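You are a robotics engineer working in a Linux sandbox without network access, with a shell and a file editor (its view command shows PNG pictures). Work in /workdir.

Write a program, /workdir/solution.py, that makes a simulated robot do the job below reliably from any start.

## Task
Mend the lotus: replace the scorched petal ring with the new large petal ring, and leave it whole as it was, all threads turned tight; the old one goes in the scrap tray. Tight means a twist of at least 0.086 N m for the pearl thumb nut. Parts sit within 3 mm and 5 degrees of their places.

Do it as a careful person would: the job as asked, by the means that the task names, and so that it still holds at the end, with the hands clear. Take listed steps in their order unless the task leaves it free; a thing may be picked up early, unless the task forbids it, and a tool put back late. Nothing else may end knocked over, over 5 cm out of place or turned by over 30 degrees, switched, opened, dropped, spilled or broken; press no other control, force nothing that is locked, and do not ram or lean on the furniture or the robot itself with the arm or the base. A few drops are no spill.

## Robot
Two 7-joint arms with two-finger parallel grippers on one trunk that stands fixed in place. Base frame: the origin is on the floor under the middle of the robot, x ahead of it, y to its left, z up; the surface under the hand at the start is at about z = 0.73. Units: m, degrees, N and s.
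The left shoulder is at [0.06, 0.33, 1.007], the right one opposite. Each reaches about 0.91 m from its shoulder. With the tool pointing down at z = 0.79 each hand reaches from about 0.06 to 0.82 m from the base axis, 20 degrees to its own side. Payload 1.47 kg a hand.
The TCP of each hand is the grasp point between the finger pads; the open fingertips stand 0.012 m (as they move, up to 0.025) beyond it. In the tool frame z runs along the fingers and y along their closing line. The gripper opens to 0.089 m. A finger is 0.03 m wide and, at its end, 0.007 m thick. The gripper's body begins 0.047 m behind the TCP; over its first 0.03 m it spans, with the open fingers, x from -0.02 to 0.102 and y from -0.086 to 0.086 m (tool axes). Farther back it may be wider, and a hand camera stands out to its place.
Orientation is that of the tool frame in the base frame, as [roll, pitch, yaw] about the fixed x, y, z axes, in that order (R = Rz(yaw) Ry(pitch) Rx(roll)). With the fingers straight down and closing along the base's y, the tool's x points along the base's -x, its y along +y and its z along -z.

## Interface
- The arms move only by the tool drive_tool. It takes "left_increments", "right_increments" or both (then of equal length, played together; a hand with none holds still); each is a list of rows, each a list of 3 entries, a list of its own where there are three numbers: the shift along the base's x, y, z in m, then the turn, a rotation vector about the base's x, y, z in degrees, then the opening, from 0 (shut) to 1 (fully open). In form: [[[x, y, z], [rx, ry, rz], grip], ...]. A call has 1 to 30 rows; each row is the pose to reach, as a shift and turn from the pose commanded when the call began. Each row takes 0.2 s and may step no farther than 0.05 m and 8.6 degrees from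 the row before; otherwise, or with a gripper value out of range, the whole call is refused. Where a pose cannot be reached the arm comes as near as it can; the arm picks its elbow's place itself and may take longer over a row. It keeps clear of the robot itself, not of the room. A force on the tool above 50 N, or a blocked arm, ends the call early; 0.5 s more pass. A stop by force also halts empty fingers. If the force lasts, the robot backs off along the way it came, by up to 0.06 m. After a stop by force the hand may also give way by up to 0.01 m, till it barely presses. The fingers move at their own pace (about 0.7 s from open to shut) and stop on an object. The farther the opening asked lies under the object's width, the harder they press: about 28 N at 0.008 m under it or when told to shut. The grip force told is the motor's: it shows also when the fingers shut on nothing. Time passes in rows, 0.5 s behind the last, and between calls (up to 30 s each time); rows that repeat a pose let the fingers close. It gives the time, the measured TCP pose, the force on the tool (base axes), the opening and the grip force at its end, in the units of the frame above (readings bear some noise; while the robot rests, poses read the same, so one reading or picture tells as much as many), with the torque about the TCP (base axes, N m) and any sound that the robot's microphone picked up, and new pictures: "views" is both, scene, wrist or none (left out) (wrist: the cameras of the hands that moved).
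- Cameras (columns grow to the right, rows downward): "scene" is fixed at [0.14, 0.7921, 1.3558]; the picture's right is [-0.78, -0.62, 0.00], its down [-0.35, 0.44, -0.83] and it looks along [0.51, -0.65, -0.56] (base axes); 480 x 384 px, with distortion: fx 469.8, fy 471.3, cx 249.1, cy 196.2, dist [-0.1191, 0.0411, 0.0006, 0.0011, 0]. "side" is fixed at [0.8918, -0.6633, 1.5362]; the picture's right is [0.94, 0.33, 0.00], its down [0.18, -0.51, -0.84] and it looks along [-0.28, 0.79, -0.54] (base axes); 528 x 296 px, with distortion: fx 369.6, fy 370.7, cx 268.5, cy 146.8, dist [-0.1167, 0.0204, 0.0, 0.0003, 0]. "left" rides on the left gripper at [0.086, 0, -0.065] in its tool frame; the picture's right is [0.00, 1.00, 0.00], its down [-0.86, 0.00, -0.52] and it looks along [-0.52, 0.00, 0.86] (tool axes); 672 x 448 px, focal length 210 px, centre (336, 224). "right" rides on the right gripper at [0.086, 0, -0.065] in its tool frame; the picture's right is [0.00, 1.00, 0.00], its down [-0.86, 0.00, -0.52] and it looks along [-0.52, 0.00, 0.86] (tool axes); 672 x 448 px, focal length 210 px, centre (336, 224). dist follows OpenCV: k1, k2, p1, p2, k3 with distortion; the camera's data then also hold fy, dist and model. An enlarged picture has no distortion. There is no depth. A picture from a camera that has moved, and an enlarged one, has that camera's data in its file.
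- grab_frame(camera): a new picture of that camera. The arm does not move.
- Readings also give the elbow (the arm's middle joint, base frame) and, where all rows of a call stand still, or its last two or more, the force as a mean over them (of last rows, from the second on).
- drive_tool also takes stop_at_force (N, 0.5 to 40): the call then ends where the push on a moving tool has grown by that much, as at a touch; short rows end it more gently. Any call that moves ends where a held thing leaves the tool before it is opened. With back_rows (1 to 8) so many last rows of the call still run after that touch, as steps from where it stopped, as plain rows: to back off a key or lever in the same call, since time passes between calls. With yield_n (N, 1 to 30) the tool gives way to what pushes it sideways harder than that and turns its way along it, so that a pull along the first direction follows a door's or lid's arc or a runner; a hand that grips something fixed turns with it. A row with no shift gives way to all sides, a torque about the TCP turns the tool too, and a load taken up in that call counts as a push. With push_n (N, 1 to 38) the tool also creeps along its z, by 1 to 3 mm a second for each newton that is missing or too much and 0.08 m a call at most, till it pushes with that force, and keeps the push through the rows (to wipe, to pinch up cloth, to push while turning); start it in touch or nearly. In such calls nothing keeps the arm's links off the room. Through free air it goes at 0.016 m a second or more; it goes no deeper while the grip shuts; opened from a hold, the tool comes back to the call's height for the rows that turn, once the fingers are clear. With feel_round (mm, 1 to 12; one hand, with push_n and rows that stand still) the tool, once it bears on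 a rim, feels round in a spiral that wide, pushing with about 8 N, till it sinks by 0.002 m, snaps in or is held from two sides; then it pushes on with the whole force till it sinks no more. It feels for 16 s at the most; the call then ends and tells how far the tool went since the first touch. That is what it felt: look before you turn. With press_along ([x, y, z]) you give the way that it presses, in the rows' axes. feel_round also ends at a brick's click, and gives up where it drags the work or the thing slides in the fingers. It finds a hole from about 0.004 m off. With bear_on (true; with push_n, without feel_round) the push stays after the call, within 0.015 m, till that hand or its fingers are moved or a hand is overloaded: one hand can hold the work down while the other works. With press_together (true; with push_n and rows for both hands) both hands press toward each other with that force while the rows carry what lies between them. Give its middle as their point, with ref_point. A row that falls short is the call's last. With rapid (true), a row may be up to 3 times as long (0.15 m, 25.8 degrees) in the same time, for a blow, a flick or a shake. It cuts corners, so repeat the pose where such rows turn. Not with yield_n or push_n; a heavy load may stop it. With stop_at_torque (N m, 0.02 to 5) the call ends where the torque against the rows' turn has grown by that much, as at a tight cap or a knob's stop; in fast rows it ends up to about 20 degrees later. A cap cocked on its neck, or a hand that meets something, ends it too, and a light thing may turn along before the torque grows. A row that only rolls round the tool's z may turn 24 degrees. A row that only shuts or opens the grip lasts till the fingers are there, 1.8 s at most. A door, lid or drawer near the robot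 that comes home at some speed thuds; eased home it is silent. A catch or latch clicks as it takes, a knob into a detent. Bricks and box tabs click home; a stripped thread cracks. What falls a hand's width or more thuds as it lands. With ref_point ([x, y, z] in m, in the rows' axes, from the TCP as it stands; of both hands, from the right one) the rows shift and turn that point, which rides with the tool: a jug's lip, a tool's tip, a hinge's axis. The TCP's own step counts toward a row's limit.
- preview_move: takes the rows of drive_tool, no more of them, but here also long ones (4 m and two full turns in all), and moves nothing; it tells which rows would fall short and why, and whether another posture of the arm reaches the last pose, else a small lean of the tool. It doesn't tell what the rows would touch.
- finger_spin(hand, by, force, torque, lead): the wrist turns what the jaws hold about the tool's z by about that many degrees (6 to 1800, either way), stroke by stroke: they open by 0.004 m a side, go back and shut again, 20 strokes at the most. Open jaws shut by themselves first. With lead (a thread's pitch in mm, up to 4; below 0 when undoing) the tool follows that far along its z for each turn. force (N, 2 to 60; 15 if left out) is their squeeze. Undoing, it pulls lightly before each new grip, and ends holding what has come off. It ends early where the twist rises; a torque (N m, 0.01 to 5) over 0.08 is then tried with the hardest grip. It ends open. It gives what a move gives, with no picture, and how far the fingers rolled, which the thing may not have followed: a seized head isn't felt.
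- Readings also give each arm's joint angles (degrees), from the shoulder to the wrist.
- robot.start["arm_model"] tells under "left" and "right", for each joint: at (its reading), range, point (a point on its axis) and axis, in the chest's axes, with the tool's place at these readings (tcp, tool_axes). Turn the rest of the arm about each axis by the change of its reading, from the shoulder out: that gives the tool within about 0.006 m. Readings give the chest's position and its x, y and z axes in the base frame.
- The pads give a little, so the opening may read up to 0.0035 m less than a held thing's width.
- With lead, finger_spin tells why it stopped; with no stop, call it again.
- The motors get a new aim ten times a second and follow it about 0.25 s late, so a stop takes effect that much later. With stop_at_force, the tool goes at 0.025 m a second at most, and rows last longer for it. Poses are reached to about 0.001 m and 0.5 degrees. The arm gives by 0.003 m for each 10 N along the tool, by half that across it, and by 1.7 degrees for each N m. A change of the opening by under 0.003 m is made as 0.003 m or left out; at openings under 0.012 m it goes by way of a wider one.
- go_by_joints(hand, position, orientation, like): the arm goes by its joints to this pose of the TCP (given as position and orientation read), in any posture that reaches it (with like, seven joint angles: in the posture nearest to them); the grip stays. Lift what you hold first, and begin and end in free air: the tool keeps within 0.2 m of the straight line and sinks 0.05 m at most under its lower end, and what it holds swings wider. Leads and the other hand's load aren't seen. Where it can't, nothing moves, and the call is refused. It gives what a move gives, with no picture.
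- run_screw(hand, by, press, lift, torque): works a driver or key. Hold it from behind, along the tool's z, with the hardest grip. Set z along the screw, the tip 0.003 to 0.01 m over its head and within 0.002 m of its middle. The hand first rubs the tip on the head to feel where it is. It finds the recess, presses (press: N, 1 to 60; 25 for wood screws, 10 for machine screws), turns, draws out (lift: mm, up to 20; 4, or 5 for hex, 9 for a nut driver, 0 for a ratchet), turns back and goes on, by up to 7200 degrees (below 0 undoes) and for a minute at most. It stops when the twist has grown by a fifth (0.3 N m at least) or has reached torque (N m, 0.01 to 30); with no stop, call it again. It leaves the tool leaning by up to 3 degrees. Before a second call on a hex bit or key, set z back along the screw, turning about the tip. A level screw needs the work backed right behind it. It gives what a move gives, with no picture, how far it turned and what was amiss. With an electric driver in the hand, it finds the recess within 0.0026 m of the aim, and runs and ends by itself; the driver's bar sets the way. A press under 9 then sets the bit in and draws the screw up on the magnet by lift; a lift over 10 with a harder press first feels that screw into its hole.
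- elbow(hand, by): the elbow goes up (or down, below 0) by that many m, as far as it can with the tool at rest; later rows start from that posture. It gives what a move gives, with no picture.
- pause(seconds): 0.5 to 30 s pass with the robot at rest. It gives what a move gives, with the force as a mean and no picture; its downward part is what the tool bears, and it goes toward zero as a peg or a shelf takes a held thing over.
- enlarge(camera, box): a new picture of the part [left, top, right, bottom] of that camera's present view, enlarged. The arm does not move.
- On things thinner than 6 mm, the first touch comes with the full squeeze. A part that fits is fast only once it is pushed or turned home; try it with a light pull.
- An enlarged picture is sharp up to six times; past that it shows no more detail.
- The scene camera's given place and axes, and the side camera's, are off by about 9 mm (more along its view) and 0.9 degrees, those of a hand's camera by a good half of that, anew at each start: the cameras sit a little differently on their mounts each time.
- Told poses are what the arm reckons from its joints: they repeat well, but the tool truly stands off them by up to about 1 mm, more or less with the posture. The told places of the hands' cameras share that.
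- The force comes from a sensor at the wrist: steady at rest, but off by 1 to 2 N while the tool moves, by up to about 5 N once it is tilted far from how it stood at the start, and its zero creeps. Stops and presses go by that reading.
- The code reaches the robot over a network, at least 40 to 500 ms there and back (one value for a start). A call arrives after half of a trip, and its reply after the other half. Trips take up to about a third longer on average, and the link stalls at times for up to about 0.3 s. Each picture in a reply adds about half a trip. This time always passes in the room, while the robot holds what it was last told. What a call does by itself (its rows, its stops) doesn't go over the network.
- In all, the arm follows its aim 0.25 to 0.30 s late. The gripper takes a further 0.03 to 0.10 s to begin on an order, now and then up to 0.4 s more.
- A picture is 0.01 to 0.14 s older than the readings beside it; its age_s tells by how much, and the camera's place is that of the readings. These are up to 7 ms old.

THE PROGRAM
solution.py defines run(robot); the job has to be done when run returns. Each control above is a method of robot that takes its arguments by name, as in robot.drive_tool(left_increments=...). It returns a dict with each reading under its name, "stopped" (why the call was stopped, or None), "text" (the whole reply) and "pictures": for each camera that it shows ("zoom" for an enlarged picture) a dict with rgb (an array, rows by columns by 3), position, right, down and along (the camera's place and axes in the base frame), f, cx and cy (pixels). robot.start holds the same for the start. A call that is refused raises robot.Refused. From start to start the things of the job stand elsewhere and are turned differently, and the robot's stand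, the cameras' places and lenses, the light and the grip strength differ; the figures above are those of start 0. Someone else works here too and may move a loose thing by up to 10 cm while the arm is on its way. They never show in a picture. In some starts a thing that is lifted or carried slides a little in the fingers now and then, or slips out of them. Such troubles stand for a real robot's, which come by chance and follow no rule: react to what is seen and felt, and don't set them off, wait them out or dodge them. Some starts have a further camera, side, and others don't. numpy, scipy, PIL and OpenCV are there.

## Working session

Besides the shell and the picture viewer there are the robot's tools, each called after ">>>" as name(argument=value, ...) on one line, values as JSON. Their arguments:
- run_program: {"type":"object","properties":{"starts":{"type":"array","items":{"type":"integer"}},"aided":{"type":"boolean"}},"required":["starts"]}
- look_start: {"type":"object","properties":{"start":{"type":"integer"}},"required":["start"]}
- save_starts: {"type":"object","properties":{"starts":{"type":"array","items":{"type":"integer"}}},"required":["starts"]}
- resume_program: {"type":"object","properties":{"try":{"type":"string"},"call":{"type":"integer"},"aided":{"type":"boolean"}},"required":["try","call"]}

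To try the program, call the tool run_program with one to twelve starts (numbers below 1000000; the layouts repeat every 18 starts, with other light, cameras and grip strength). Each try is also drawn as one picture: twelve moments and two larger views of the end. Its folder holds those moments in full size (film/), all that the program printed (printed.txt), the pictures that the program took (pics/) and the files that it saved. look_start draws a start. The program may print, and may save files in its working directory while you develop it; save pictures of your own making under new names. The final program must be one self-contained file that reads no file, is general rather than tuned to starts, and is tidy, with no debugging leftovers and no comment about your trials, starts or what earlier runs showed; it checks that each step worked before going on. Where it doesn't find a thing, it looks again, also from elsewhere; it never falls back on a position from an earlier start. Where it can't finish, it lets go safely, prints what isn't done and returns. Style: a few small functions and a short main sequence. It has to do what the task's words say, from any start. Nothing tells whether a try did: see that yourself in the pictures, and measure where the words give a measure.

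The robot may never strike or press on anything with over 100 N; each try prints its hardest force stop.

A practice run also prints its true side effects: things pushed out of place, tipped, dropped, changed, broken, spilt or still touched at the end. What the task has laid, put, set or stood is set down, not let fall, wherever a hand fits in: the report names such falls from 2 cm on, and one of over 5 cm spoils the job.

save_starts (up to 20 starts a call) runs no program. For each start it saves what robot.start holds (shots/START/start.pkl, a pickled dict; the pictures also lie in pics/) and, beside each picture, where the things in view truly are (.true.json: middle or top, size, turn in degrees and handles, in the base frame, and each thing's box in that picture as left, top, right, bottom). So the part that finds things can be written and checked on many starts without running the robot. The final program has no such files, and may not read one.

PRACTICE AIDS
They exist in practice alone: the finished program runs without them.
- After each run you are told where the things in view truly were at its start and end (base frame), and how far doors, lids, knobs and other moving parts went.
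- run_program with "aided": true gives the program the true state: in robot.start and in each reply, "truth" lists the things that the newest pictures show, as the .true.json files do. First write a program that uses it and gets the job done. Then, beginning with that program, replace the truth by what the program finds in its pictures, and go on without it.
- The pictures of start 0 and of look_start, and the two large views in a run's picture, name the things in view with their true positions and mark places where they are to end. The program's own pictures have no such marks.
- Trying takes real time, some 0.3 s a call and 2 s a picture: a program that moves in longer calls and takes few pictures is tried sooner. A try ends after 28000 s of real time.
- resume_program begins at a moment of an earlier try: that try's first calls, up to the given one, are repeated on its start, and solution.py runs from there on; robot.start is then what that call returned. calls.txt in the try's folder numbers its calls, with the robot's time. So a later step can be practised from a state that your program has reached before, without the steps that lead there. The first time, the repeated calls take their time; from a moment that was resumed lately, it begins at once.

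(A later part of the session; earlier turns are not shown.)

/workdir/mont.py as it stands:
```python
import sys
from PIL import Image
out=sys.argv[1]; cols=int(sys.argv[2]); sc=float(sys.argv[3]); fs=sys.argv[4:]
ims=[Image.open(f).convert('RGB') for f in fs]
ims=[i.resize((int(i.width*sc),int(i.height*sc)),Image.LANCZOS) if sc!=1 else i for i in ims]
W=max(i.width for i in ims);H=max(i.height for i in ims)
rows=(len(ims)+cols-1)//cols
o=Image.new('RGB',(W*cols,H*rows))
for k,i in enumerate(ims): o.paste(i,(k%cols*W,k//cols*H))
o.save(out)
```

```bash
cd /workdir && cat c_map.py && cat dev.py && cat aided.py
```

```text
# ---------------------------------------------------------------- the table, by its colours

CELL = 0.002
UNSEEN, TAKEN, MAT, BARE = range(4)


def colours(rgb):
    """Greenness, warmth and lightness; a shadow changes the first two only a little."""
    red, green, blue = np.log(rgb.astype(np.float32) + 6).transpose(2, 0, 1)
    return np.dstack([green - (red + blue) / 2, red - blue, (red + green + blue) / 3])


def blurred(image, size):
    return cv2.GaussianBlur(image.astype(np.float32), (0, 0), size / CELL)


def distance_to(mask):
    return cv2.distanceTransform((~mask).astype(np.uint8), cv2.DIST_L2, 5) * CELL


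class Table:
    """A map of what the camera has seen on the table."""

    def __init__(self, height):
        self.height = height
        self.cells = np.mgrid[0.1:1.0:CELL, -0.3:0.7:CELL, 0:1].reshape(3, 450, 500).transpose(1, 2, 0)
        self.kind = np.full(self.cells.shape[:2], UNSEEN)
        self.colour = np.zeros(3)

    def from_above(self, view, horizon, height):
        """A view's colours and kinds of ground at a height over each cell; the hand fills the rows past horizon."""
        pixels = view.project(self.cells + UP * (self.height + height))
        seen = view.shows(pixels) & (pixels[..., 1] < horizon)
        colour = sample(colours(cv2.GaussianBlur(view.rgb, (0, 0), 1.2)), pixels)
        greenest = np.percentile(colour[seen][:, 0], 85)
        self.colour = np.median(colour[seen & (abs(colour[..., 0] - greenest) < 0.04)], 0)
        green, warm, light = (colour - self.colour).transpose(2, 0, 1)
        bare = (green > -0.065) & (green < 0.12) & (abs(warm) < 0.35)
        mat = (green < -0.1) & (warm < 0.05 + 1.2 * (green + 0.1)) & (abs(light + 0.2) < 0.7)
        ground = cv2.morphologyEx((bare | mat).astype(np.uint8), cv2.MORPH_CLOSE, np.ones((4, 4))) > 0
        return colour - self.colour, np.select([~seen, ~ground, cv2.medianBlur(np.uint8(bare), 5) > 0], [UNSEEN, TAKEN, BARE], MAT)

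    def update(self, view, horizon):
        _, kind = self.from_above(view, horizon, 0)
        self.kind = np.where(kind == UNSEEN, self.kind, kind)

    def occupy(self, at, radius):
        self.kind[apart(self.cells, at) < radius] = TAKEN

    def likely(self, view, horizon, colour, radius, height, near=None):
        """Places that show a patch of some colour and size, the likeliest first."""
        shown, kind = self.from_above(view, horizon, height)
        like = np.exp(-np.sum(((blurred(shown, 0.003) - colour) / [0.25, 0.6, 1.2]) ** 2, 2)) * (kind == TAKEN)
        score = blurred(like, 0.55 * radius) - blurred(np.maximum(like, 0.5 * (kind == TAKEN)), 1.6 * radius)
        if near is not None:
            score *= np.exp(-apart(self.cells, near) / 0.3)
        places = []
        while len(places) < 5 and score.max() > 0.05:
            places.append(self.cells[np.unravel_index(score.argmax(), score.shape)] + UP * self.height)
            score[apart(self.cells, places[-1]) < radius + 0.012] = 0
        return places

    def room(self, ignored=None):
        """For each cell, the distance to the next low thing and to the next large one, which may be tall."""
        taken = self.kind == TAKEN
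        if ignored is not None:
            taken &= apart(self.cells, ignored[0]) > ignored[1]
        large = taken & (distance_to(distance_to(~taken & (self.kind != UNSEEN)) > 0.08) < 0.085)
        return distance_to(taken), distance_to(large & (self.cells[..., 0] > 0.35))

    def under(self, values, points):
        index = np.clip((points[..., :2] - self.cells[0, 0, :2]) // CELL, 0, np.array(values.shape) - 1).astype(int)
        return values[index[..., 0], index[..., 1]]
import pickle, glob, time, numpy as np, cv2
from PIL import Image
from core import *
cv2.setNumThreads(1)
NAMES = dict(pearl='pearl thumb nut', jade='jade seed pod', gilt='gilt stamen crown', small='small petal ring', silver='silver petal ring', scorched='scorched petal ring', large='large petal ring', tray='scrap tray')
THING = dict(pearl=NUT, jade=POD, gilt=CROWN, small=SMALL, silver=SILVER, scorched=OLD, large=NEW, tray=TRAY)
RUNS = sorted(glob.glob('runs/010_*')) + ['runs/009_start11', 'runs/009_start14', 'runs/009_start16']
ID = Pose(np.zeros(3), Rotation.identity())
def entries(run, *pats):
    out = []
    for e in pickle.load(open(run + '/log.pkl', 'rb')):
        if any(p in e['name'] for p in pats):
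            e['run'] = run; e['kind'], e['part'] = (e['name'].split('_') + [''])[1:3]; out.append(e)
    return out
def picture(e):
    return dict(e['pic'], rgb=np.array(Image.open(f"{e['run']}/{e['name']}.png").convert('RGB')))
def true_pose(e, part=None):
    t = e['truth'][NAMES[part or e['part']]]
    yaw = -67.5 if t['yaw'] == -67 and e['kind'] == 'on' else t['yaw']
    return Pose(np.array([*t['centre'][:2], t['foot_top_z'][0]]), about('z', yaw))
def tool(e): return Pose(e['p'], Rotation.from_matrix(e['R']))
def draw(view, shp, pose, k=2, half=None, img=None):
    if img is None: img = cv2.resize(view.rgb, None, fx=k, fy=k, interpolation=cv2.INTER_CUBIC)
    _, px, _, d = outline(view, shp, pose)
    for (u, v), dd in zip((px + 0.5) * k - 0.5, d):
        cv2.circle(img, (int(round(u * 4)), int(round(v * 4))), 4, (0, 255, 255) if dd else (255, 0, 255), -1, cv2.LINE_AA, 2)
    if half:
        c = ((view.project(pose.place(UP * 0.01)) + .5) * k); h = int(half * 1000 * view.scale(pose.at) * k)
        img = cv2.getRectSubPix(img, (2 * h, 2 * h), (float(c[0]), float(c[1])))
    return img
def sheet(imgs, name, cols=3, size=500):
    o = Image.new('RGB', (size * cols, size * ((len(imgs) + cols - 1) // cols)))
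    for k, i in enumerate(imgs):
        i = Image.fromarray(i); s = size / max(i.size)
        o.paste(i.resize((int(i.width * s), int(i.height * s)), Image.LANCZOS), (k % cols * size, k // cols * size))
    o.save(name)
def vec(p): return np.r_[p.at*1000, p.turn.as_rotvec(degrees=True)]
import numpy as np, cv2, pickle
from collections import namedtuple
from scipy.spatial.transform import Rotation as Rot
from PIL import Image

import builtins
def print(*a):
    with open('log.txt', 'a') as f: builtins.print(*a, file=f)

OPEN = 0.0887
UP = np.array([0.0, 0.0, 1.0])
SHOULDER = np.array([0.06, 0.33, 1.007])
PITCH = 0.0008
Part = namedtuple('Part', 'name seat width bite period flat')
NUT = Part('pearl thumb nut', 0.0, 0.019, 0.0025, 30, 0)
POD = Part('jade seed pod', -0.018, 0.020, 0.0105, 36, 0)
CROWN = Part('gilt stamen crown', -0.027, 0.029, 0.0115, 15, 0)
SMALL = Part('small petal ring', -0.036, 0.036, 0.0115, 45, 22.5)
SILVER = Part('silver petal ring', -0.045, 0.045, 0.0115, 45, 22.5)
OLD = Part('scorched petal ring', -0.054, 0.054, 0.008, 45, 22.5)
NEW = OLD._replace(name='large petal ring')

def tip_len(w):
    return np.interp(w, [0, .019, .028, .038, .048, .058, .07, .0887], [.0246, .0253, .025, .0243, .0233, .0218, .0188, .0125])
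def about_z(a): return Rot.from_euler('z', a, degrees=True)
def down(yaw=0.0, lean=0.0):
    return about_z(yaw) * Rot.from_euler('y', 180 - lean, degrees=True)
def heading(p): return np.degrees(np.arctan2(p[1] - SHOULDER[1], p[0] - SHOULDER[0]))
def yaw_of(R, p):
    y = R.apply([0, 1, 0])
    return (np.degrees(np.arctan2(-y[0], y[1])) - heading(p)) % 360 + heading(p)
def overreach(p, R):
    w = p - R.apply([0, 0, 0.247]) - SHOULDER
    return np.hypot(np.hypot(w[0], w[1]) - 0.076, w[2]) - 0.632
def pulled_in(p, R):
    p = np.array(p, float); a = np.radians(heading(p))
    while overreach(p, R) > 0: p[:2] -= 0.002 * np.array([np.cos(a), np.sin(a)])
    return p

class Hand:
    def __init__(s, robot, side):
        s.robot, s.side = robot, side
        s.adopt(robot.start)
    def adopt(s, r):
        s.r = r; s.ap, s.aR, s.w = s.p, s.R, min(OPEN, s.read('grip_width'))
        return r
    def read(s, k): return np.array(s.r[s.side + '_' + k], float)
    @property
    def p(s): return s.read('position')
    @property
    def R(s): return Rot.from_euler('xyz', s.read('orientation'), degrees=True)
    def play(s, rows, blend=0.0, **kw):
        out = [[np.asarray(d, float).tolist(), np.asarray(w, float).tolist(), float(np.clip(g / OPEN, 0, 1))] for d, w, g in rows]
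        s.r = s.robot.drive_tool(**{s.side + '_increments': out}, views='none', **kw)
        s.ap = s.ap + rows[-1][0]; s.aR = Rot.from_rotvec(rows[-1][1], degrees=True) * s.aR
        s.w = rows[-1][2]
        s.e = s.p - s.ap
        if s.r['stopped'] or np.linalg.norm(s.e) > 0.004: blend = 1
        s.ap = s.ap + blend * s.e
        s.aR = Rot.from_rotvec(blend * (s.R * s.aR.inv()).as_rotvec()) * s.aR
        extra = [l for l in s.r['text'].split('\n') if not l.startswith(('left', 'right', 'chest', 'time_s', 'stop', 'picture', 'truth'))]
        if extra or (s.r['stopped'] and 'stop_at_force' not in kw) or 'force on the tool ch' not in str(s.r['stopped'] or 'force on the tool ch'): print('EVENT', s.brief(), [l[:150] for l in extra])
        return not s.r['stopped']
    def grip(s, w, hold=1):
        return s.play([(0 * UP, 0 * UP, w)] * (1 + hold))
    def go(s, p=None, R=None, w=None, step=0.04, blend=0.3, **kw):
        p = s.ap if p is None else np.array(p, float)
        R = s.aR if R is None else R
        w = s.w if w is None else w
        while True:
            y0, y1 = yaw_of(s.aR, s.ap), yaw_of(R, p)
            t0, t1 = about_z(-y0) * s.aR, about_z(-y1) * R
            tilt = (t1 * t0.inv()).as_rotvec()
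            n = int(max(np.linalg.norm(p - s.ap) / step, (abs(y1 - y0) + np.degrees(np.linalg.norm(tilt))) / 8.0)) + 1
            f = np.arange(1, min(n, 21) + 1) / n
            rows = [((p - s.ap) * k, (about_z(y0 + k * (y1 - y0)) * Rot.from_rotvec(tilt * k) * t0 * s.aR.inv()).as_rotvec(degrees=True), w) for k in f]
            if not s.play(rows, blend, **kw) or np.linalg.norm(s.e) > 0.004: return False
            if n <= 21: return True
    def brief(s):
        r, h = s.r, s.side
        out = f"t={r['time_s']} " + ' '.join(str(r[h + '_' + k]).replace(', ', ' ') for k in ['position', 'orientation', 'ft_force', 'grip_width', 'finger_force'])
        return out + (' STOP ' + str(r['stopped'])[:110] if r['stopped'] else '')

TR = {}
LOG = []
def shot(H, name, P=None, half=None, box=None):
    if P is None and box is None:
        r = H.robot.grab_frame(camera='left'); z = r['pictures']['left']
    else:
        if box is None:
            q = H.R.inv().apply(np.array(P) - H.p) - [0.086, 0, -0.065]
            d = q @ [-0.5176, 0, 0.8556]
            u, v = 336 + 210 * q[1] / d, 224 + 210 * (q @ [-0.8556, 0, -0.5176]) / d
            half = int(np.clip(210 * half / d, 38, 224) / 2) * 2
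            u = int(np.clip(u, half * 1.5, 672 - half * 1.5)); v = int(np.clip(v, half, 448 - half))
            box = [u - half * 3 // 2, v - half, u + half * 3 // 2, v + half]
        r = H.robot.enlarge(camera='left', box=box); z = r['pictures']['zoom']
    t = r['truth']
    t = t['things'] if isinstance(t, dict) else t
    TR.update({x['name']: x for x in t})
    name = f'{len(LOG):03d}_{name}'
    Image.fromarray(z['rgb']).save(name + '.png')
    LOG.append(dict(name=name, pic={k: v for k, v in z.items() if k != 'rgb'}, truth=dict(TR), seen=[x['name'] for x in t], p=H.p, R=H.R.as_matrix(), w=float(H.read('grip_width')), t=H.r['time_s']))
    pickle.dump(LOG, open('log.pkl', 'wb'))

def true_pose(part):
    t = TR[part.name]
    return np.array([*t['centre'][:2], t['foot_top_z'][0]]), t['yaw'], t['tilt']
def tag(part): return part.name.split()[0]
def tell(label, part, H=None):
    c = np.array(TR[part.name]['centre'])
    print('  ', label, tag(part), *true_pose(part), '' if H is None else ('inhand', np.round(H.R.inv().apply(c - H.p) * 1000, 1).tolist(), round(TR[part.name]['yaw'] - yaw_of(H.R, H.p)) % 360, float(H.read('grip_width'))))

def hand_points(w):
    pts = [(x, s * y, z) for s in (-1, 1) for x, y, z in [
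        (.015, w / 2 + .008, .025), (-.015, w / 2 + .008, .025), (.02, w / 2 + .045, -.03), (-.02, w / 2 + .045, -.03),
        (.04, .055, -.055), (-.04, .055, -.055), (.07, .018, -.047), (.105, .018, -.047), (.105, 0, -.047), (.105, .018, -.09), (.105, 0, -.09)]]
    return np.array(pts)

class Bench:
    def __init__(s, stem): s.stem, s.lying, s.top = stem, {}, stem[2] + 0.022
    def gap(s, pts, skip=()):
        x, y = (pts[:, :2] - s.stem[:2]).T
        gap = np.minimum(np.minimum(0.225 + 0.3 * (pts[:, 2] - 0.73) - x, y + 0.22), np.minimum(0.41 - y, x + 0.33))
        gap = np.minimum(gap, (pts[:, 2] - 0.73) * 10)
        posts = [(s.stem, 0.05, 0.775), (s.stem, 0.03, 0.83), (s.stem, 0.01, s.top)] + [(p, r, 0.756) for n, (p, r) in s.lying.items() if n not in skip]
        for c, r, top in posts:
            gap = np.minimum(gap, np.maximum(np.linalg.norm(pts[:, :2] - c[:2], axis=1) - r, pts[:, 2] - top))
        return gap
    def best(s, poses, w, skip=None):
        def cost(pose):
            p, R = pose
            turn = yaw_of(R, p) - heading(p)
            gap = s.gap(p + R.apply(hand_points(w)), skip).min() if skip is not None else 1
            lean = np.degrees(np.arccos(min(1, -R.apply(UP)[2])))
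            return abs(turn - 35) / 10 + lean + 1e3 * (turn < 15 or turn > 215) + 4e3 * max(0, overreach(p, R)) + 2e3 * max(0, 0.02 - gap) + 1e4 * max(0, 0.006 - gap)
        b = min(poses, key=cost)
        print('   best', round(yaw_of(b[1], b[0]) - heading(b[0])), round(float(cost(b)), 1), np.round(b[1].apply(UP), 2))
        return b

def grasp(part, foot, yaw, lean=0):
    R = down(yaw, lean)
    return foot + UP * (part.bite + 0.006) - R.apply(UP * (tip_len(part.width) - 0.006)), R
def grasps(part, foot, yaw, leans=(0,)):
    return [grasp(part, foot, yaw + part.flat + a, l) for a in np.arange(0, 360, part.period) for l in leans]

def travel(H, B, p, R, w=None):
    z = B.top + 0.048
    if H.ap[2] < z - 0.003: H.go(pulled_in([*H.ap[:2], z], H.aR))
    H.go(pulled_in([*p[:2], max(z, p[2])], R), R, w)
    if p[2] < z: H.go(p, R)

def holding(H, part):
    return abs(H.read('grip_width') - part.width) < 0.003 and H.read('finger_force') > 8

def strokes(H, sign, n=13, by=300):
    return [(UP * sign * PITCH * by / 360 * k / n, UP * sign * by * k / n, H.w) for k in range(1, n + 1)]
def regrip(H, sign):
    H.play([(0 * UP, 0 * UP, 0.027)] + [(0 * UP, UP * -sign * 300 * k / 13, 0.027) for k in range(1, 14)] + [(0 * UP, UP * -sign * 300, 0.008)] * 2)
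def threaded(H, zero):
    p0 = H.ap.copy(); out = []
    for k in range(1, 5):
        H.go(p0 + UP * 0.0015 * k, blend=0)
        f = H.read('ft_force') - zero
        out.append(f"{(H.p[2] - p0[2]) * 1000:.1f}:{np.round(f, 1)}")
        if f[2] < -3.5: break
    held = f[2] < -3.5
    print('   pull', held, *out, H.read('grip_width'))
    if held: H.go(p0, blend=0)
    return held

def unscrew(H, B):
    p, R = grasp(NUT, B.stem, heading(B.stem) + 25)
    travel(H, B, p + UP * 0.032, R, 0.031)
    shot(H, 'on_pearl', B.stem, 0.035)
    H.go(p); zero = H.read('ft_force')
    H.grip(0.008); print('grip', H.brief())
    shot(H, 'grip_pearl', B.stem + UP * 0.01, 0.024)
    for k in range(12):
        H.play(strokes(H, 1))
        if k >= 6 and not threaded(H, zero): break
        regrip(H, 1)
    print('off after', k + 1, H.brief())
    H.go(H.ap + UP * 0.003)

def take_off(H, B, part):
    foot = B.stem + UP * part.seat
    _, yaw, _ = true_pose(part)
    p, R = B.best(grasps(part, foot, yaw), part.width)
    travel(H, B, [*p[:2], B.stem[2] + 0.042], R, part.width + 0.012)
    shot(H, 'on_' + tag(part), foot + UP * 0.01, part.width / 2 + 0.014)
    H.go(p, step=0.02)
    H.grip(part.width - 0.008); print('grip', tag(part), H.brief())
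    H.go(p + UP * (0.013 - part.seat), step=0.01)
    return yaw

def free_spot(B):
    g = np.mgrid[-0.3:0.1:0.01, -0.2:0.35:0.01].reshape(2, -1).T + B.stem[:2]
    pts = np.c_[g, np.full(len(g), 0.731)]
    gap = B.gap(pts * [1, 1, 0] + UP * 0.745)
    rel = g - B.stem[:2]
    ok = (gap > 0.06) & (np.linalg.norm(rel, axis=1) > 0.135) & ~((rel[:, 0] > -0.11) & (rel[:, 1] > 0.07)) & (abs(np.linalg.norm(g - SHOULDER[:2], axis=1) - 0.5) < 0.15) & (rel[:, 0] < 0)
    return pts[ok][np.argmin(np.linalg.norm(rel[ok], axis=1))] - UP * 0.001

def set_down(H, B, part, spot, leans=(0,), skip=()):
    p, R = B.best([grasp(part, spot, a, l) for a in range(0, 360, 15) for l in leans], part.width + 0.012, skip)
    H.go(pulled_in([*p[:2], H.ap[2]], R), R)
    H.go(p + UP * 0.008)
    shot(H, 'held_' + tag(part), spot + UP * 0.018, part.width / 2 + 0.014); tell('held', part, H)
    was_held = holding(H, part)
    H.go(p - UP * 0.004, step=0.002, stop_at_force=2); print('put', H.brief(), round(H.p[2] - p[2], 4))
    H.grip(part.width + 0.012)
    H.go(H.ap + UP * 0.03)
    shot(H, 'put_' + tag(part), spot + UP * 0.01, part.width / 2 + 0.02); tell('put', part)
    if not was_held:
        travel(H, B, [*spot[:2], 0.95], down(heading(spot) + 25)); shot(H, 'lost_' + tag(part)); tell('LOST', part); spot = true_pose(part)[0]
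    B.lying[part.name] = (spot, part.width / 2 + 0.002)

def pick(H, B, part, leans=(0, 7, -7, 14, -14, 20, -20)):
    for attempt in range(4):
        guess = B.lying[part.name][0]
        travel(H, B, [*guess[:2], 0.93], down(heading(guess) + 25), part.width + 0.014)
        shot(H, 'view_' + tag(part), guess, 0.13); tell('view', part)
        shot(H, 'wide_' + tag(part))
        foot, yaw, tilt = true_pose(part)
        if tilt > 8 or foot[2] > 0.737:
            print('LYING BADLY')
            for a in (25, 115):
                travel(H, B, [*foot[:2], 0.81], down(heading(foot) + a), 0.06)
                shot(H, 'bad_' + tag(part), foot + UP * 0.01, part.width / 2 + 0.02)
            return None
        B.lying[part.name] = (foot, part.width / 2 + 0.002)
        p, R = B.best(grasps(part, foot, yaw, leans), part.width + 0.014, [part.name])
        travel(H, B, p + UP * 0.028, R)
        shot(H, 'near_' + tag(part), foot + UP * 0.01, part.width / 2 + 0.02)
        f2, y2, _ = true_pose(part)
        if np.linalg.norm(f2 - foot) > 0.002 or abs(y2 - yaw) > 2:
            tell('MOVED', part); B.lying[part.name] = (f2, part.width / 2); continue
        H.go(p, step=0.005, stop_at_force=4)
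        H.grip(part.width - 0.008); print('grip', tag(part), H.brief())
        H.go(p + UP * 0.012)
        shot(H, 'lift_' + tag(part), foot + UP * 0.022, part.width / 2 + 0.014); tell('lift', part, H)
        if holding(H, part):
            del B.lying[part.name]
            return R.inv().apply(foot - p), R.inv() * about_z(yaw)
        H.go(p); H.grip(part.width + 0.014); H.go(p + UP * 0.03)

def lower(H, z_end, zero, z_free):
    spiral = iter([(0.001 * np.cos(a) * (1 + a // 6.2), 0.001 * np.sin(a) * (1 + a // 6.2), 0) for a in np.arange(0, 40, 2.4)])
    start = H.ap.copy(); out = []
    for k in range(40):
        f = H.read('ft_force') - zero
        side = f * [1, 1, 0]; n = np.linalg.norm(side)
        out.append(f"{(H.p[2] - z_end) * 1000:.1f}:{np.round(f, 1)}".replace('  ', ' '))
        if f[2] > 2:
            H.go(H.ap + UP * 0.0025, blend=0)
            H.go(H.ap + side / n * 0.0006 if n > 0.7 else np.array([*(start + next(spiral))[:2], H.ap[2]]), blend=0)
        elif H.ap[2] <= z_end + 0.0001 and n < 1.5: break
        else:
            H.go(H.ap + (side * 0.00018 if n > 0.8 else 0) - UP * min(0.002, max(0, H.ap[2] - z_end)) * (n < 2), blend=0)
    print('   lower', ' '.join(out), 'shift', np.round((H.ap - start)[:2] * 1000, 1))

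def above_stem(H, B, part, hold, yaw, turn=None):
    at, rot = hold
    foot = B.stem + UP * 0.013
    Rs = [about_z(yaw + a) * rot.inv() for a in np.arange(0, 360, part.period)]
    p, R = B.best([(foot - R.apply(at), R) for R in Rs], part.width)
    H.go(pulled_in([*H.ap[:2], p[2] + 0.004], H.aR))
    H.go(p + UP * 0.004, R)
    H.go(p)
    shot(H, 'hover_' + tag(part), foot + UP * 0.01, part.width / 2 + 0.014); tell('hover', part, H)
    print('hover', H.brief(), np.round(H.p - p, 4))
    return p, R

def put_on(H, B, part, yaw):
    for attempt in range(3):
        hold = pick(H, B, part)
        if hold is None: return False
        p, R = above_stem(H, B, part, hold, yaw)
        if holding(H, part): break
        B.lying[part.name] = (true_pose(part)[0], 0.03)
    zero = H.read('ft_force')
    H.go(p - UP * 0.004, blend=0)
    lower(H, p[2] - 0.019, zero, 0)
    seat = p[2] - 0.013 + part.seat
    H.go([*H.ap[:2], seat + 0.003], step=0.004, stop_at_force=4, blend=0)
    H.go([*H.ap[:2], seat - 0.002], step=0.001, stop_at_force=2, blend=0); print('seat', H.brief(), round(H.p[2] - seat, 4))
    H.grip(part.width + 0.012)
    H.go([*H.ap[:2], B.stem[2] + 0.042])
    shot(H, 'seat_' + tag(part), B.stem + UP * (part.seat + 0.01), part.width / 2 + 0.014); tell('seated', part)
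    return True

def screw_on(H, B):
    hold = pick(H, B, NUT, (0,))
    if hold is None: return
    p, R = above_stem(H, B, NUT, hold, 0)
    H.play([(0 * UP, UP * 300 * k / 13, H.w) for k in range(1, 14)] if yaw_of(R, p) - heading(p) < 50 else [(0 * UP, 0 * UP, H.w)])
    zero = H.read('ft_force')
    for attempt in range(4):
        for k in range(12):
            f = H.read('ft_force') - zero
            if f[2] > 2: break
            H.go(H.ap - UP * 0.001 + f * [1, 1, 0] * 0.00015 * (np.hypot(f[0], f[1]) > 0.8), blend=0)
        print('nut down', H.brief(), round(H.p[2] - p[2] + 0.013, 4))
        H.play(strokes(H, -1)); print('first', H.brief())
        if threaded(H, zero): break
        H.play([(0 * UP, UP * 300 * k / 13, H.w) for k in range(1, 14)])
    else:
        print('NOT ENGAGED'); return
    for k in range(5):
        regrip(H, -1)
        ok = H.play(strokes(H, -1), stop_at_torque=0.06)
        print('turn', H.brief())
        if not ok: break
    for k in range(3):
        r = H.adopt(H.robot.finger_spin(hand='left', by=1100, force=20, lead=0.8, torque=0.13))
        print('spin', H.brief(), [l for l in r['text'].split('\n') if 'rolled' in l or 'heard' in l])
        if r['stopped']: break
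    H.grip(0.035)
    H.go(H.ap + UP * 0.032)
    shot(H, 'seat_pearl', B.stem, 0.035)

def run(robot):
    t = robot.start['truth']
    TR.update({x['name']: x for x in (t['things'] if isinstance(t, dict) else t)})
    other = Hand(robot, 'right')
    d = np.array([0.38, -0.32, 1.1]) - other.p
    other.play([(d * k / 12, UP * -45 * k / 12, OPEN) for k in range(1, 13)])
    H = Hand(robot, 'left')
    H.adopt(robot.go_by_joints(hand='left', position=[0.5, 0.2, 1.08], orientation=down(10).as_euler('xyz', degrees=True).tolist(), like=[17, -5, 0, 100, 0, 85, -155]))
    print('survey', H.brief(), H.read('joint angles'))
    shot(H, 'survey_full')
    shot(H, 'survey_zoom', box=[126, 20, 546, 300])
    H.grip(0.04)
    shot(H, 'fingers_high', box=[246, 240, 426, 360])
    B = Bench(true_pose(NUT)[0])
    B.lying[NEW.name] = (true_pose(NEW)[0], 0.03)
    tray = lambda: np.array([*TR['scrap tray']['centre'][:2], TR['scrap tray']['foot_top_z'][0] + 0.004] if 'scrap tray' in TR else TR['scrap dish']['top'])
    B.lying['tray'] = (tray(), 0.065)
    R = down(heading(B.stem) + 25)
    H.go(pulled_in(B.stem + [0.03, 0, 0.17], R), R, OPEN)
    shot(H, 'above_full')
    shot(H, 'above_zoom', B.stem - UP * 0.05, 0.1)
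    H.go([B.stem[0] - 0.25, B.stem[1] + 0.1, 0.90], w=0.04)
    H.go(H.ap - UP * 0.1)
    shot(H, 'fingers_low', box=[246, 240, 426, 360])
    unscrew(H, B)
    set_down(H, B, NUT, free_spot(B))
    B.top = B.stem[2] + 0.01
    yaws = {}
    for part in (POD, CROWN, SMALL, SILVER):
        yaws[part] = take_off(H, B, part)
        set_down(H, B, part, free_spot(B))
    travel(H, B, [*tray()[:2], 0.93], down(heading(tray()) + 25), 0.07)
    shot(H, 'view_tray', tray(), 0.13)
    yaws[NEW] = take_off(H, B, OLD)
    R = down(heading(tray()) + 25)
    H.go(pulled_in([*tray()[:2], H.ap[2]], R), R)
    shot(H, 'carry_tray', tray(), 0.13)
    B.lying['tray'] = (tray(), 0.065)
    set_down(H, B, OLD, tray(), (0, 7, -7, 14, -14), ['tray'])
    for part in (NEW, SILVER, SMALL, CROWN, POD):
        if not put_on(H, B, part, yaws[part]): return
    screw_on(H, B)
    print('END', [(tag(p), *true_pose(p)[1:], true_pose(p)[0][2]) for p in (NEW, SILVER, SMALL, CROWN, POD, NUT)])
```

```bash
cd /workdir && cat k4.py | head -80; ls runs; ls runs/010_start0 | head -100; ls runs/013_* | head -40
```

```text
from dev import *
C={k:ID.nudged(v) for k,v in pickle.load(open('C.pkl','rb')).items()}
for R in (28.7,28.85,29.0):
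    S=ring_shape(R); o=[]
    for run in RUNS:
        for e in entries(run,'seat_large','hover_large','near_large'):
            if e['truth'][NAMES['large']]['tilt']>3 or 'start11' in run: continue
            v=View(picture(e),C[run,'high']); p0=true_pose(e); sc,p=fit(v,S,[p0],.004,[2,2,2,2,2,3]); o.append([sc*10,*(p.at-p0.at)*1000])
    print(R,np.round(np.median(o,0),2))
out={}
for run in RUNS:
    T=Table(.73); e=entries(run,'survey_full')[0]; T.update(View(picture(e),C[run,'high']),250)
    for e in entries(run,'on_','put_','view_','hover_'):
        if e['truth'][NAMES[e['part']]]['tilt']>3 or e['part']=='tray' or 'start11' in run: continue
        v=View(picture(e),C[run,'high']); p=true_pose(e); th=THING[e['part']]
        px=v.project(p.place(th.shape.skin[::20]))
        if v.shows(px).mean()<1: continue
        out.setdefault(e['part'],[]).append(sample(colours(v.rgb),px[None]).mean((0,1))-T.colour)
for n,a in out.items(): print(n,len(a),np.round(np.percentile(a,[0,50,100],axis=0).T,2).tolist())
002_start0
003_start0
004_start0
005_start1
005_start3
006_start0
006_start3
006_start5
006_start7
007_start0
007_start3
008_start0
008_start3
009_start1
009_start11
009_start14
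009_start16
010_start0
010_start1
010_start10
010_start13
010_start15
010_start2
010_start3
010_start4
010_start5
010_start6
010_start8
010_start9
011_start4
012_start4
013_start4
000_survey_full.png
001_survey_zoom.png
002_fingers_high.png
003_above_full.png
004_above_zoom.png
005_fingers_low.png
006_on_pearl.png
007_grip_pearl.png
008_held_pearl.png
009_put_pearl.png
010_on_jade.png
011_held_jade.png
012_put_jade.png
013_on_gilt.png
014_held_gilt.png
015_put_gilt.png
016_on_small.png
017_held_small.png
018_put_small.png
019_on_silver.png
020_held_silver.png
021_put_silver.png
022_view_tray.png
023_on_scorched.png
024_carry_tray.png
025_held_scorched.png
026_put_scorched.png
027_view_large.png
028_wide_large.png
029_near_large.png
030_lift_large.png
031_hover_large.png
032_seat_large.png
033_view_silver.png
034_wide_silver.png
035_near_silver.png
036_lift_silver.png
037_hover_silver.png
038_seat_silver.png
039_view_small.png
040_wide_small.png
041_near_small.png
042_lift_small.png
043_hover_small.png
044_seat_small.png
045_view_gilt.png
046_wide_gilt.png
047_near_gilt.png
048_lift_gilt.png
049_hover_gilt.png
050_seat_gilt.png
051_view_jade.png
052_wide_jade.png
053_near_jade.png
054_lift_jade.png
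055_hover_jade.png
056_seat_jade.png
057_view_pearl.png
058_wide_pearl.png
059_near_pearl.png
060_lift_pearl.png
061_hover_pearl.png
062_seat_pearl.png
calls.txt
film
film.png
log.pkl
log.txt
pics
printed.txt
solution.py
000_c.png
001_c.png
calls.txt
film
film.png
log.pkl
log.txt
pics
printed.txt
solution.py
```

View /workdir/start0/pics/000_scene.png

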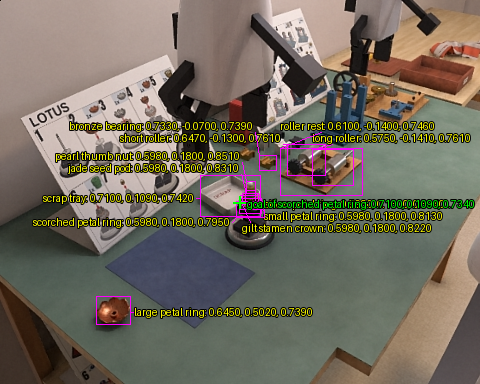

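```bash
cd /workdir && python mont.py v/a.png 3 0.75 runs/010_start0/000_survey_full.png runs/010_start2/000_survey_full.png runs/010_start3/000_survey_full.png runs/010_start5/000_survey_full.png runs/010_start6/000_survey_full.png runs/010_start13/000_survey_full.png; cat k3.py; cat k2.py | head -60
```

```text
from dev import *
C={k:ID.nudged(v) for k,v in pickle.load(open('C.pkl','rb')).items()}
angles = np.arange(0.5, 362, 3)
def ts(rs,c=40.5,h=23.5):
    corners = polar(c * np.sqrt(2), angles // 90 * 90 + 45, 0)
    return shape([], [edge(corners + polar(r, angles, h), 1.5) for r in rs])
V=[]
for run in RUNS:
    e=entries(run,'view_tray')[0]; V.append((View(picture(e),C[run,'high']),true_pose(e)))
for rs,cell,faint in product([(12,),(11.5,),(12,8.5),(11.5,8.5)],(1.0,),(.3,1,3)):
    out=[];S=ts(rs);fa=[]
    for v,p0 in V:
        f=slide(v,S,[resting(TRAY,p0.at+[.015,-.01,0],r) for r in standing(TRAY)],0.03,cell,faint)
        sc,p=slide(v,S,[x[1] for x in f[:3]],0.003,cell,faint)[0]
        out.append([sc,*(p.at-p0.at)[:2]*1000])
        fa.append(max([x[0] for d in([.07,0,0],[0,.08,0],[0,-.08,0]) for x in slide(v,S,[resting(TRAY,p0.at+d,r) for r in standing(TRAY)[::2]],0.03,cell,faint)[:1]]))
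    out=np.array(out); print(rs,cell,faint,np.round(out[:,0].min(),2),np.round(max(fa),2),np.round(out[:,1:].mean(0),1),np.round(abs(out[:,1:]).max(0),1))
from dev import *
C={k:ID.nudged(v) for k,v in pickle.load(open('C.pkl','rb')).items()}
ims=[]; stats={}
def hz(v,e): return v.project(tool(e).place(np.array([.02,0,.026])))[1]
for run in RUNS:
    T=Table(.73); out=[]
    for e in entries(run,'survey_full','above_full','wide_','lost_'):
        v=View(picture(e),C[run,'high']); h=hz(v,e); T.update(v,h)
        todo=[('pearl',GOLD,.014,.12),('large',NEW.colour,NEW.radius,.01),('tray',TRAY.colour,TRAY.radius,.012)] if e['kind']=='survey' else [] if e['kind']=='above' else [(e['part'],THING[e['part']].colour,THING[e['part']].radius,.01)]
        for n,c,r,z in todo:
            t=np.array(e['truth'][NAMES[n]]['centre'] if n!='tray' else e['truth']['scrap dish']['top']); L=T.likely(v,h,c,r,z)
            d=[apart(p,t)*1000 for p in L]; k=int(np.argmin(d)) if d else -1
            out.append(f"{n[:3]}:{k}/{len(L)}:{d[k] if d else 0:.0f}")
        if e['kind']=='above':
            low,tall=T.room(); im=np.array([[0,0,0],[230,60,60],[60,60,230],[60,160,60]],np.uint8)[T.kind]; im[tall==0]=255
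            ims.append(np.ascontiguousarray(im[::-1,::-1]))
    print(run[-7:],*out)
sheet(ims,'v/a.png',5,360)
```

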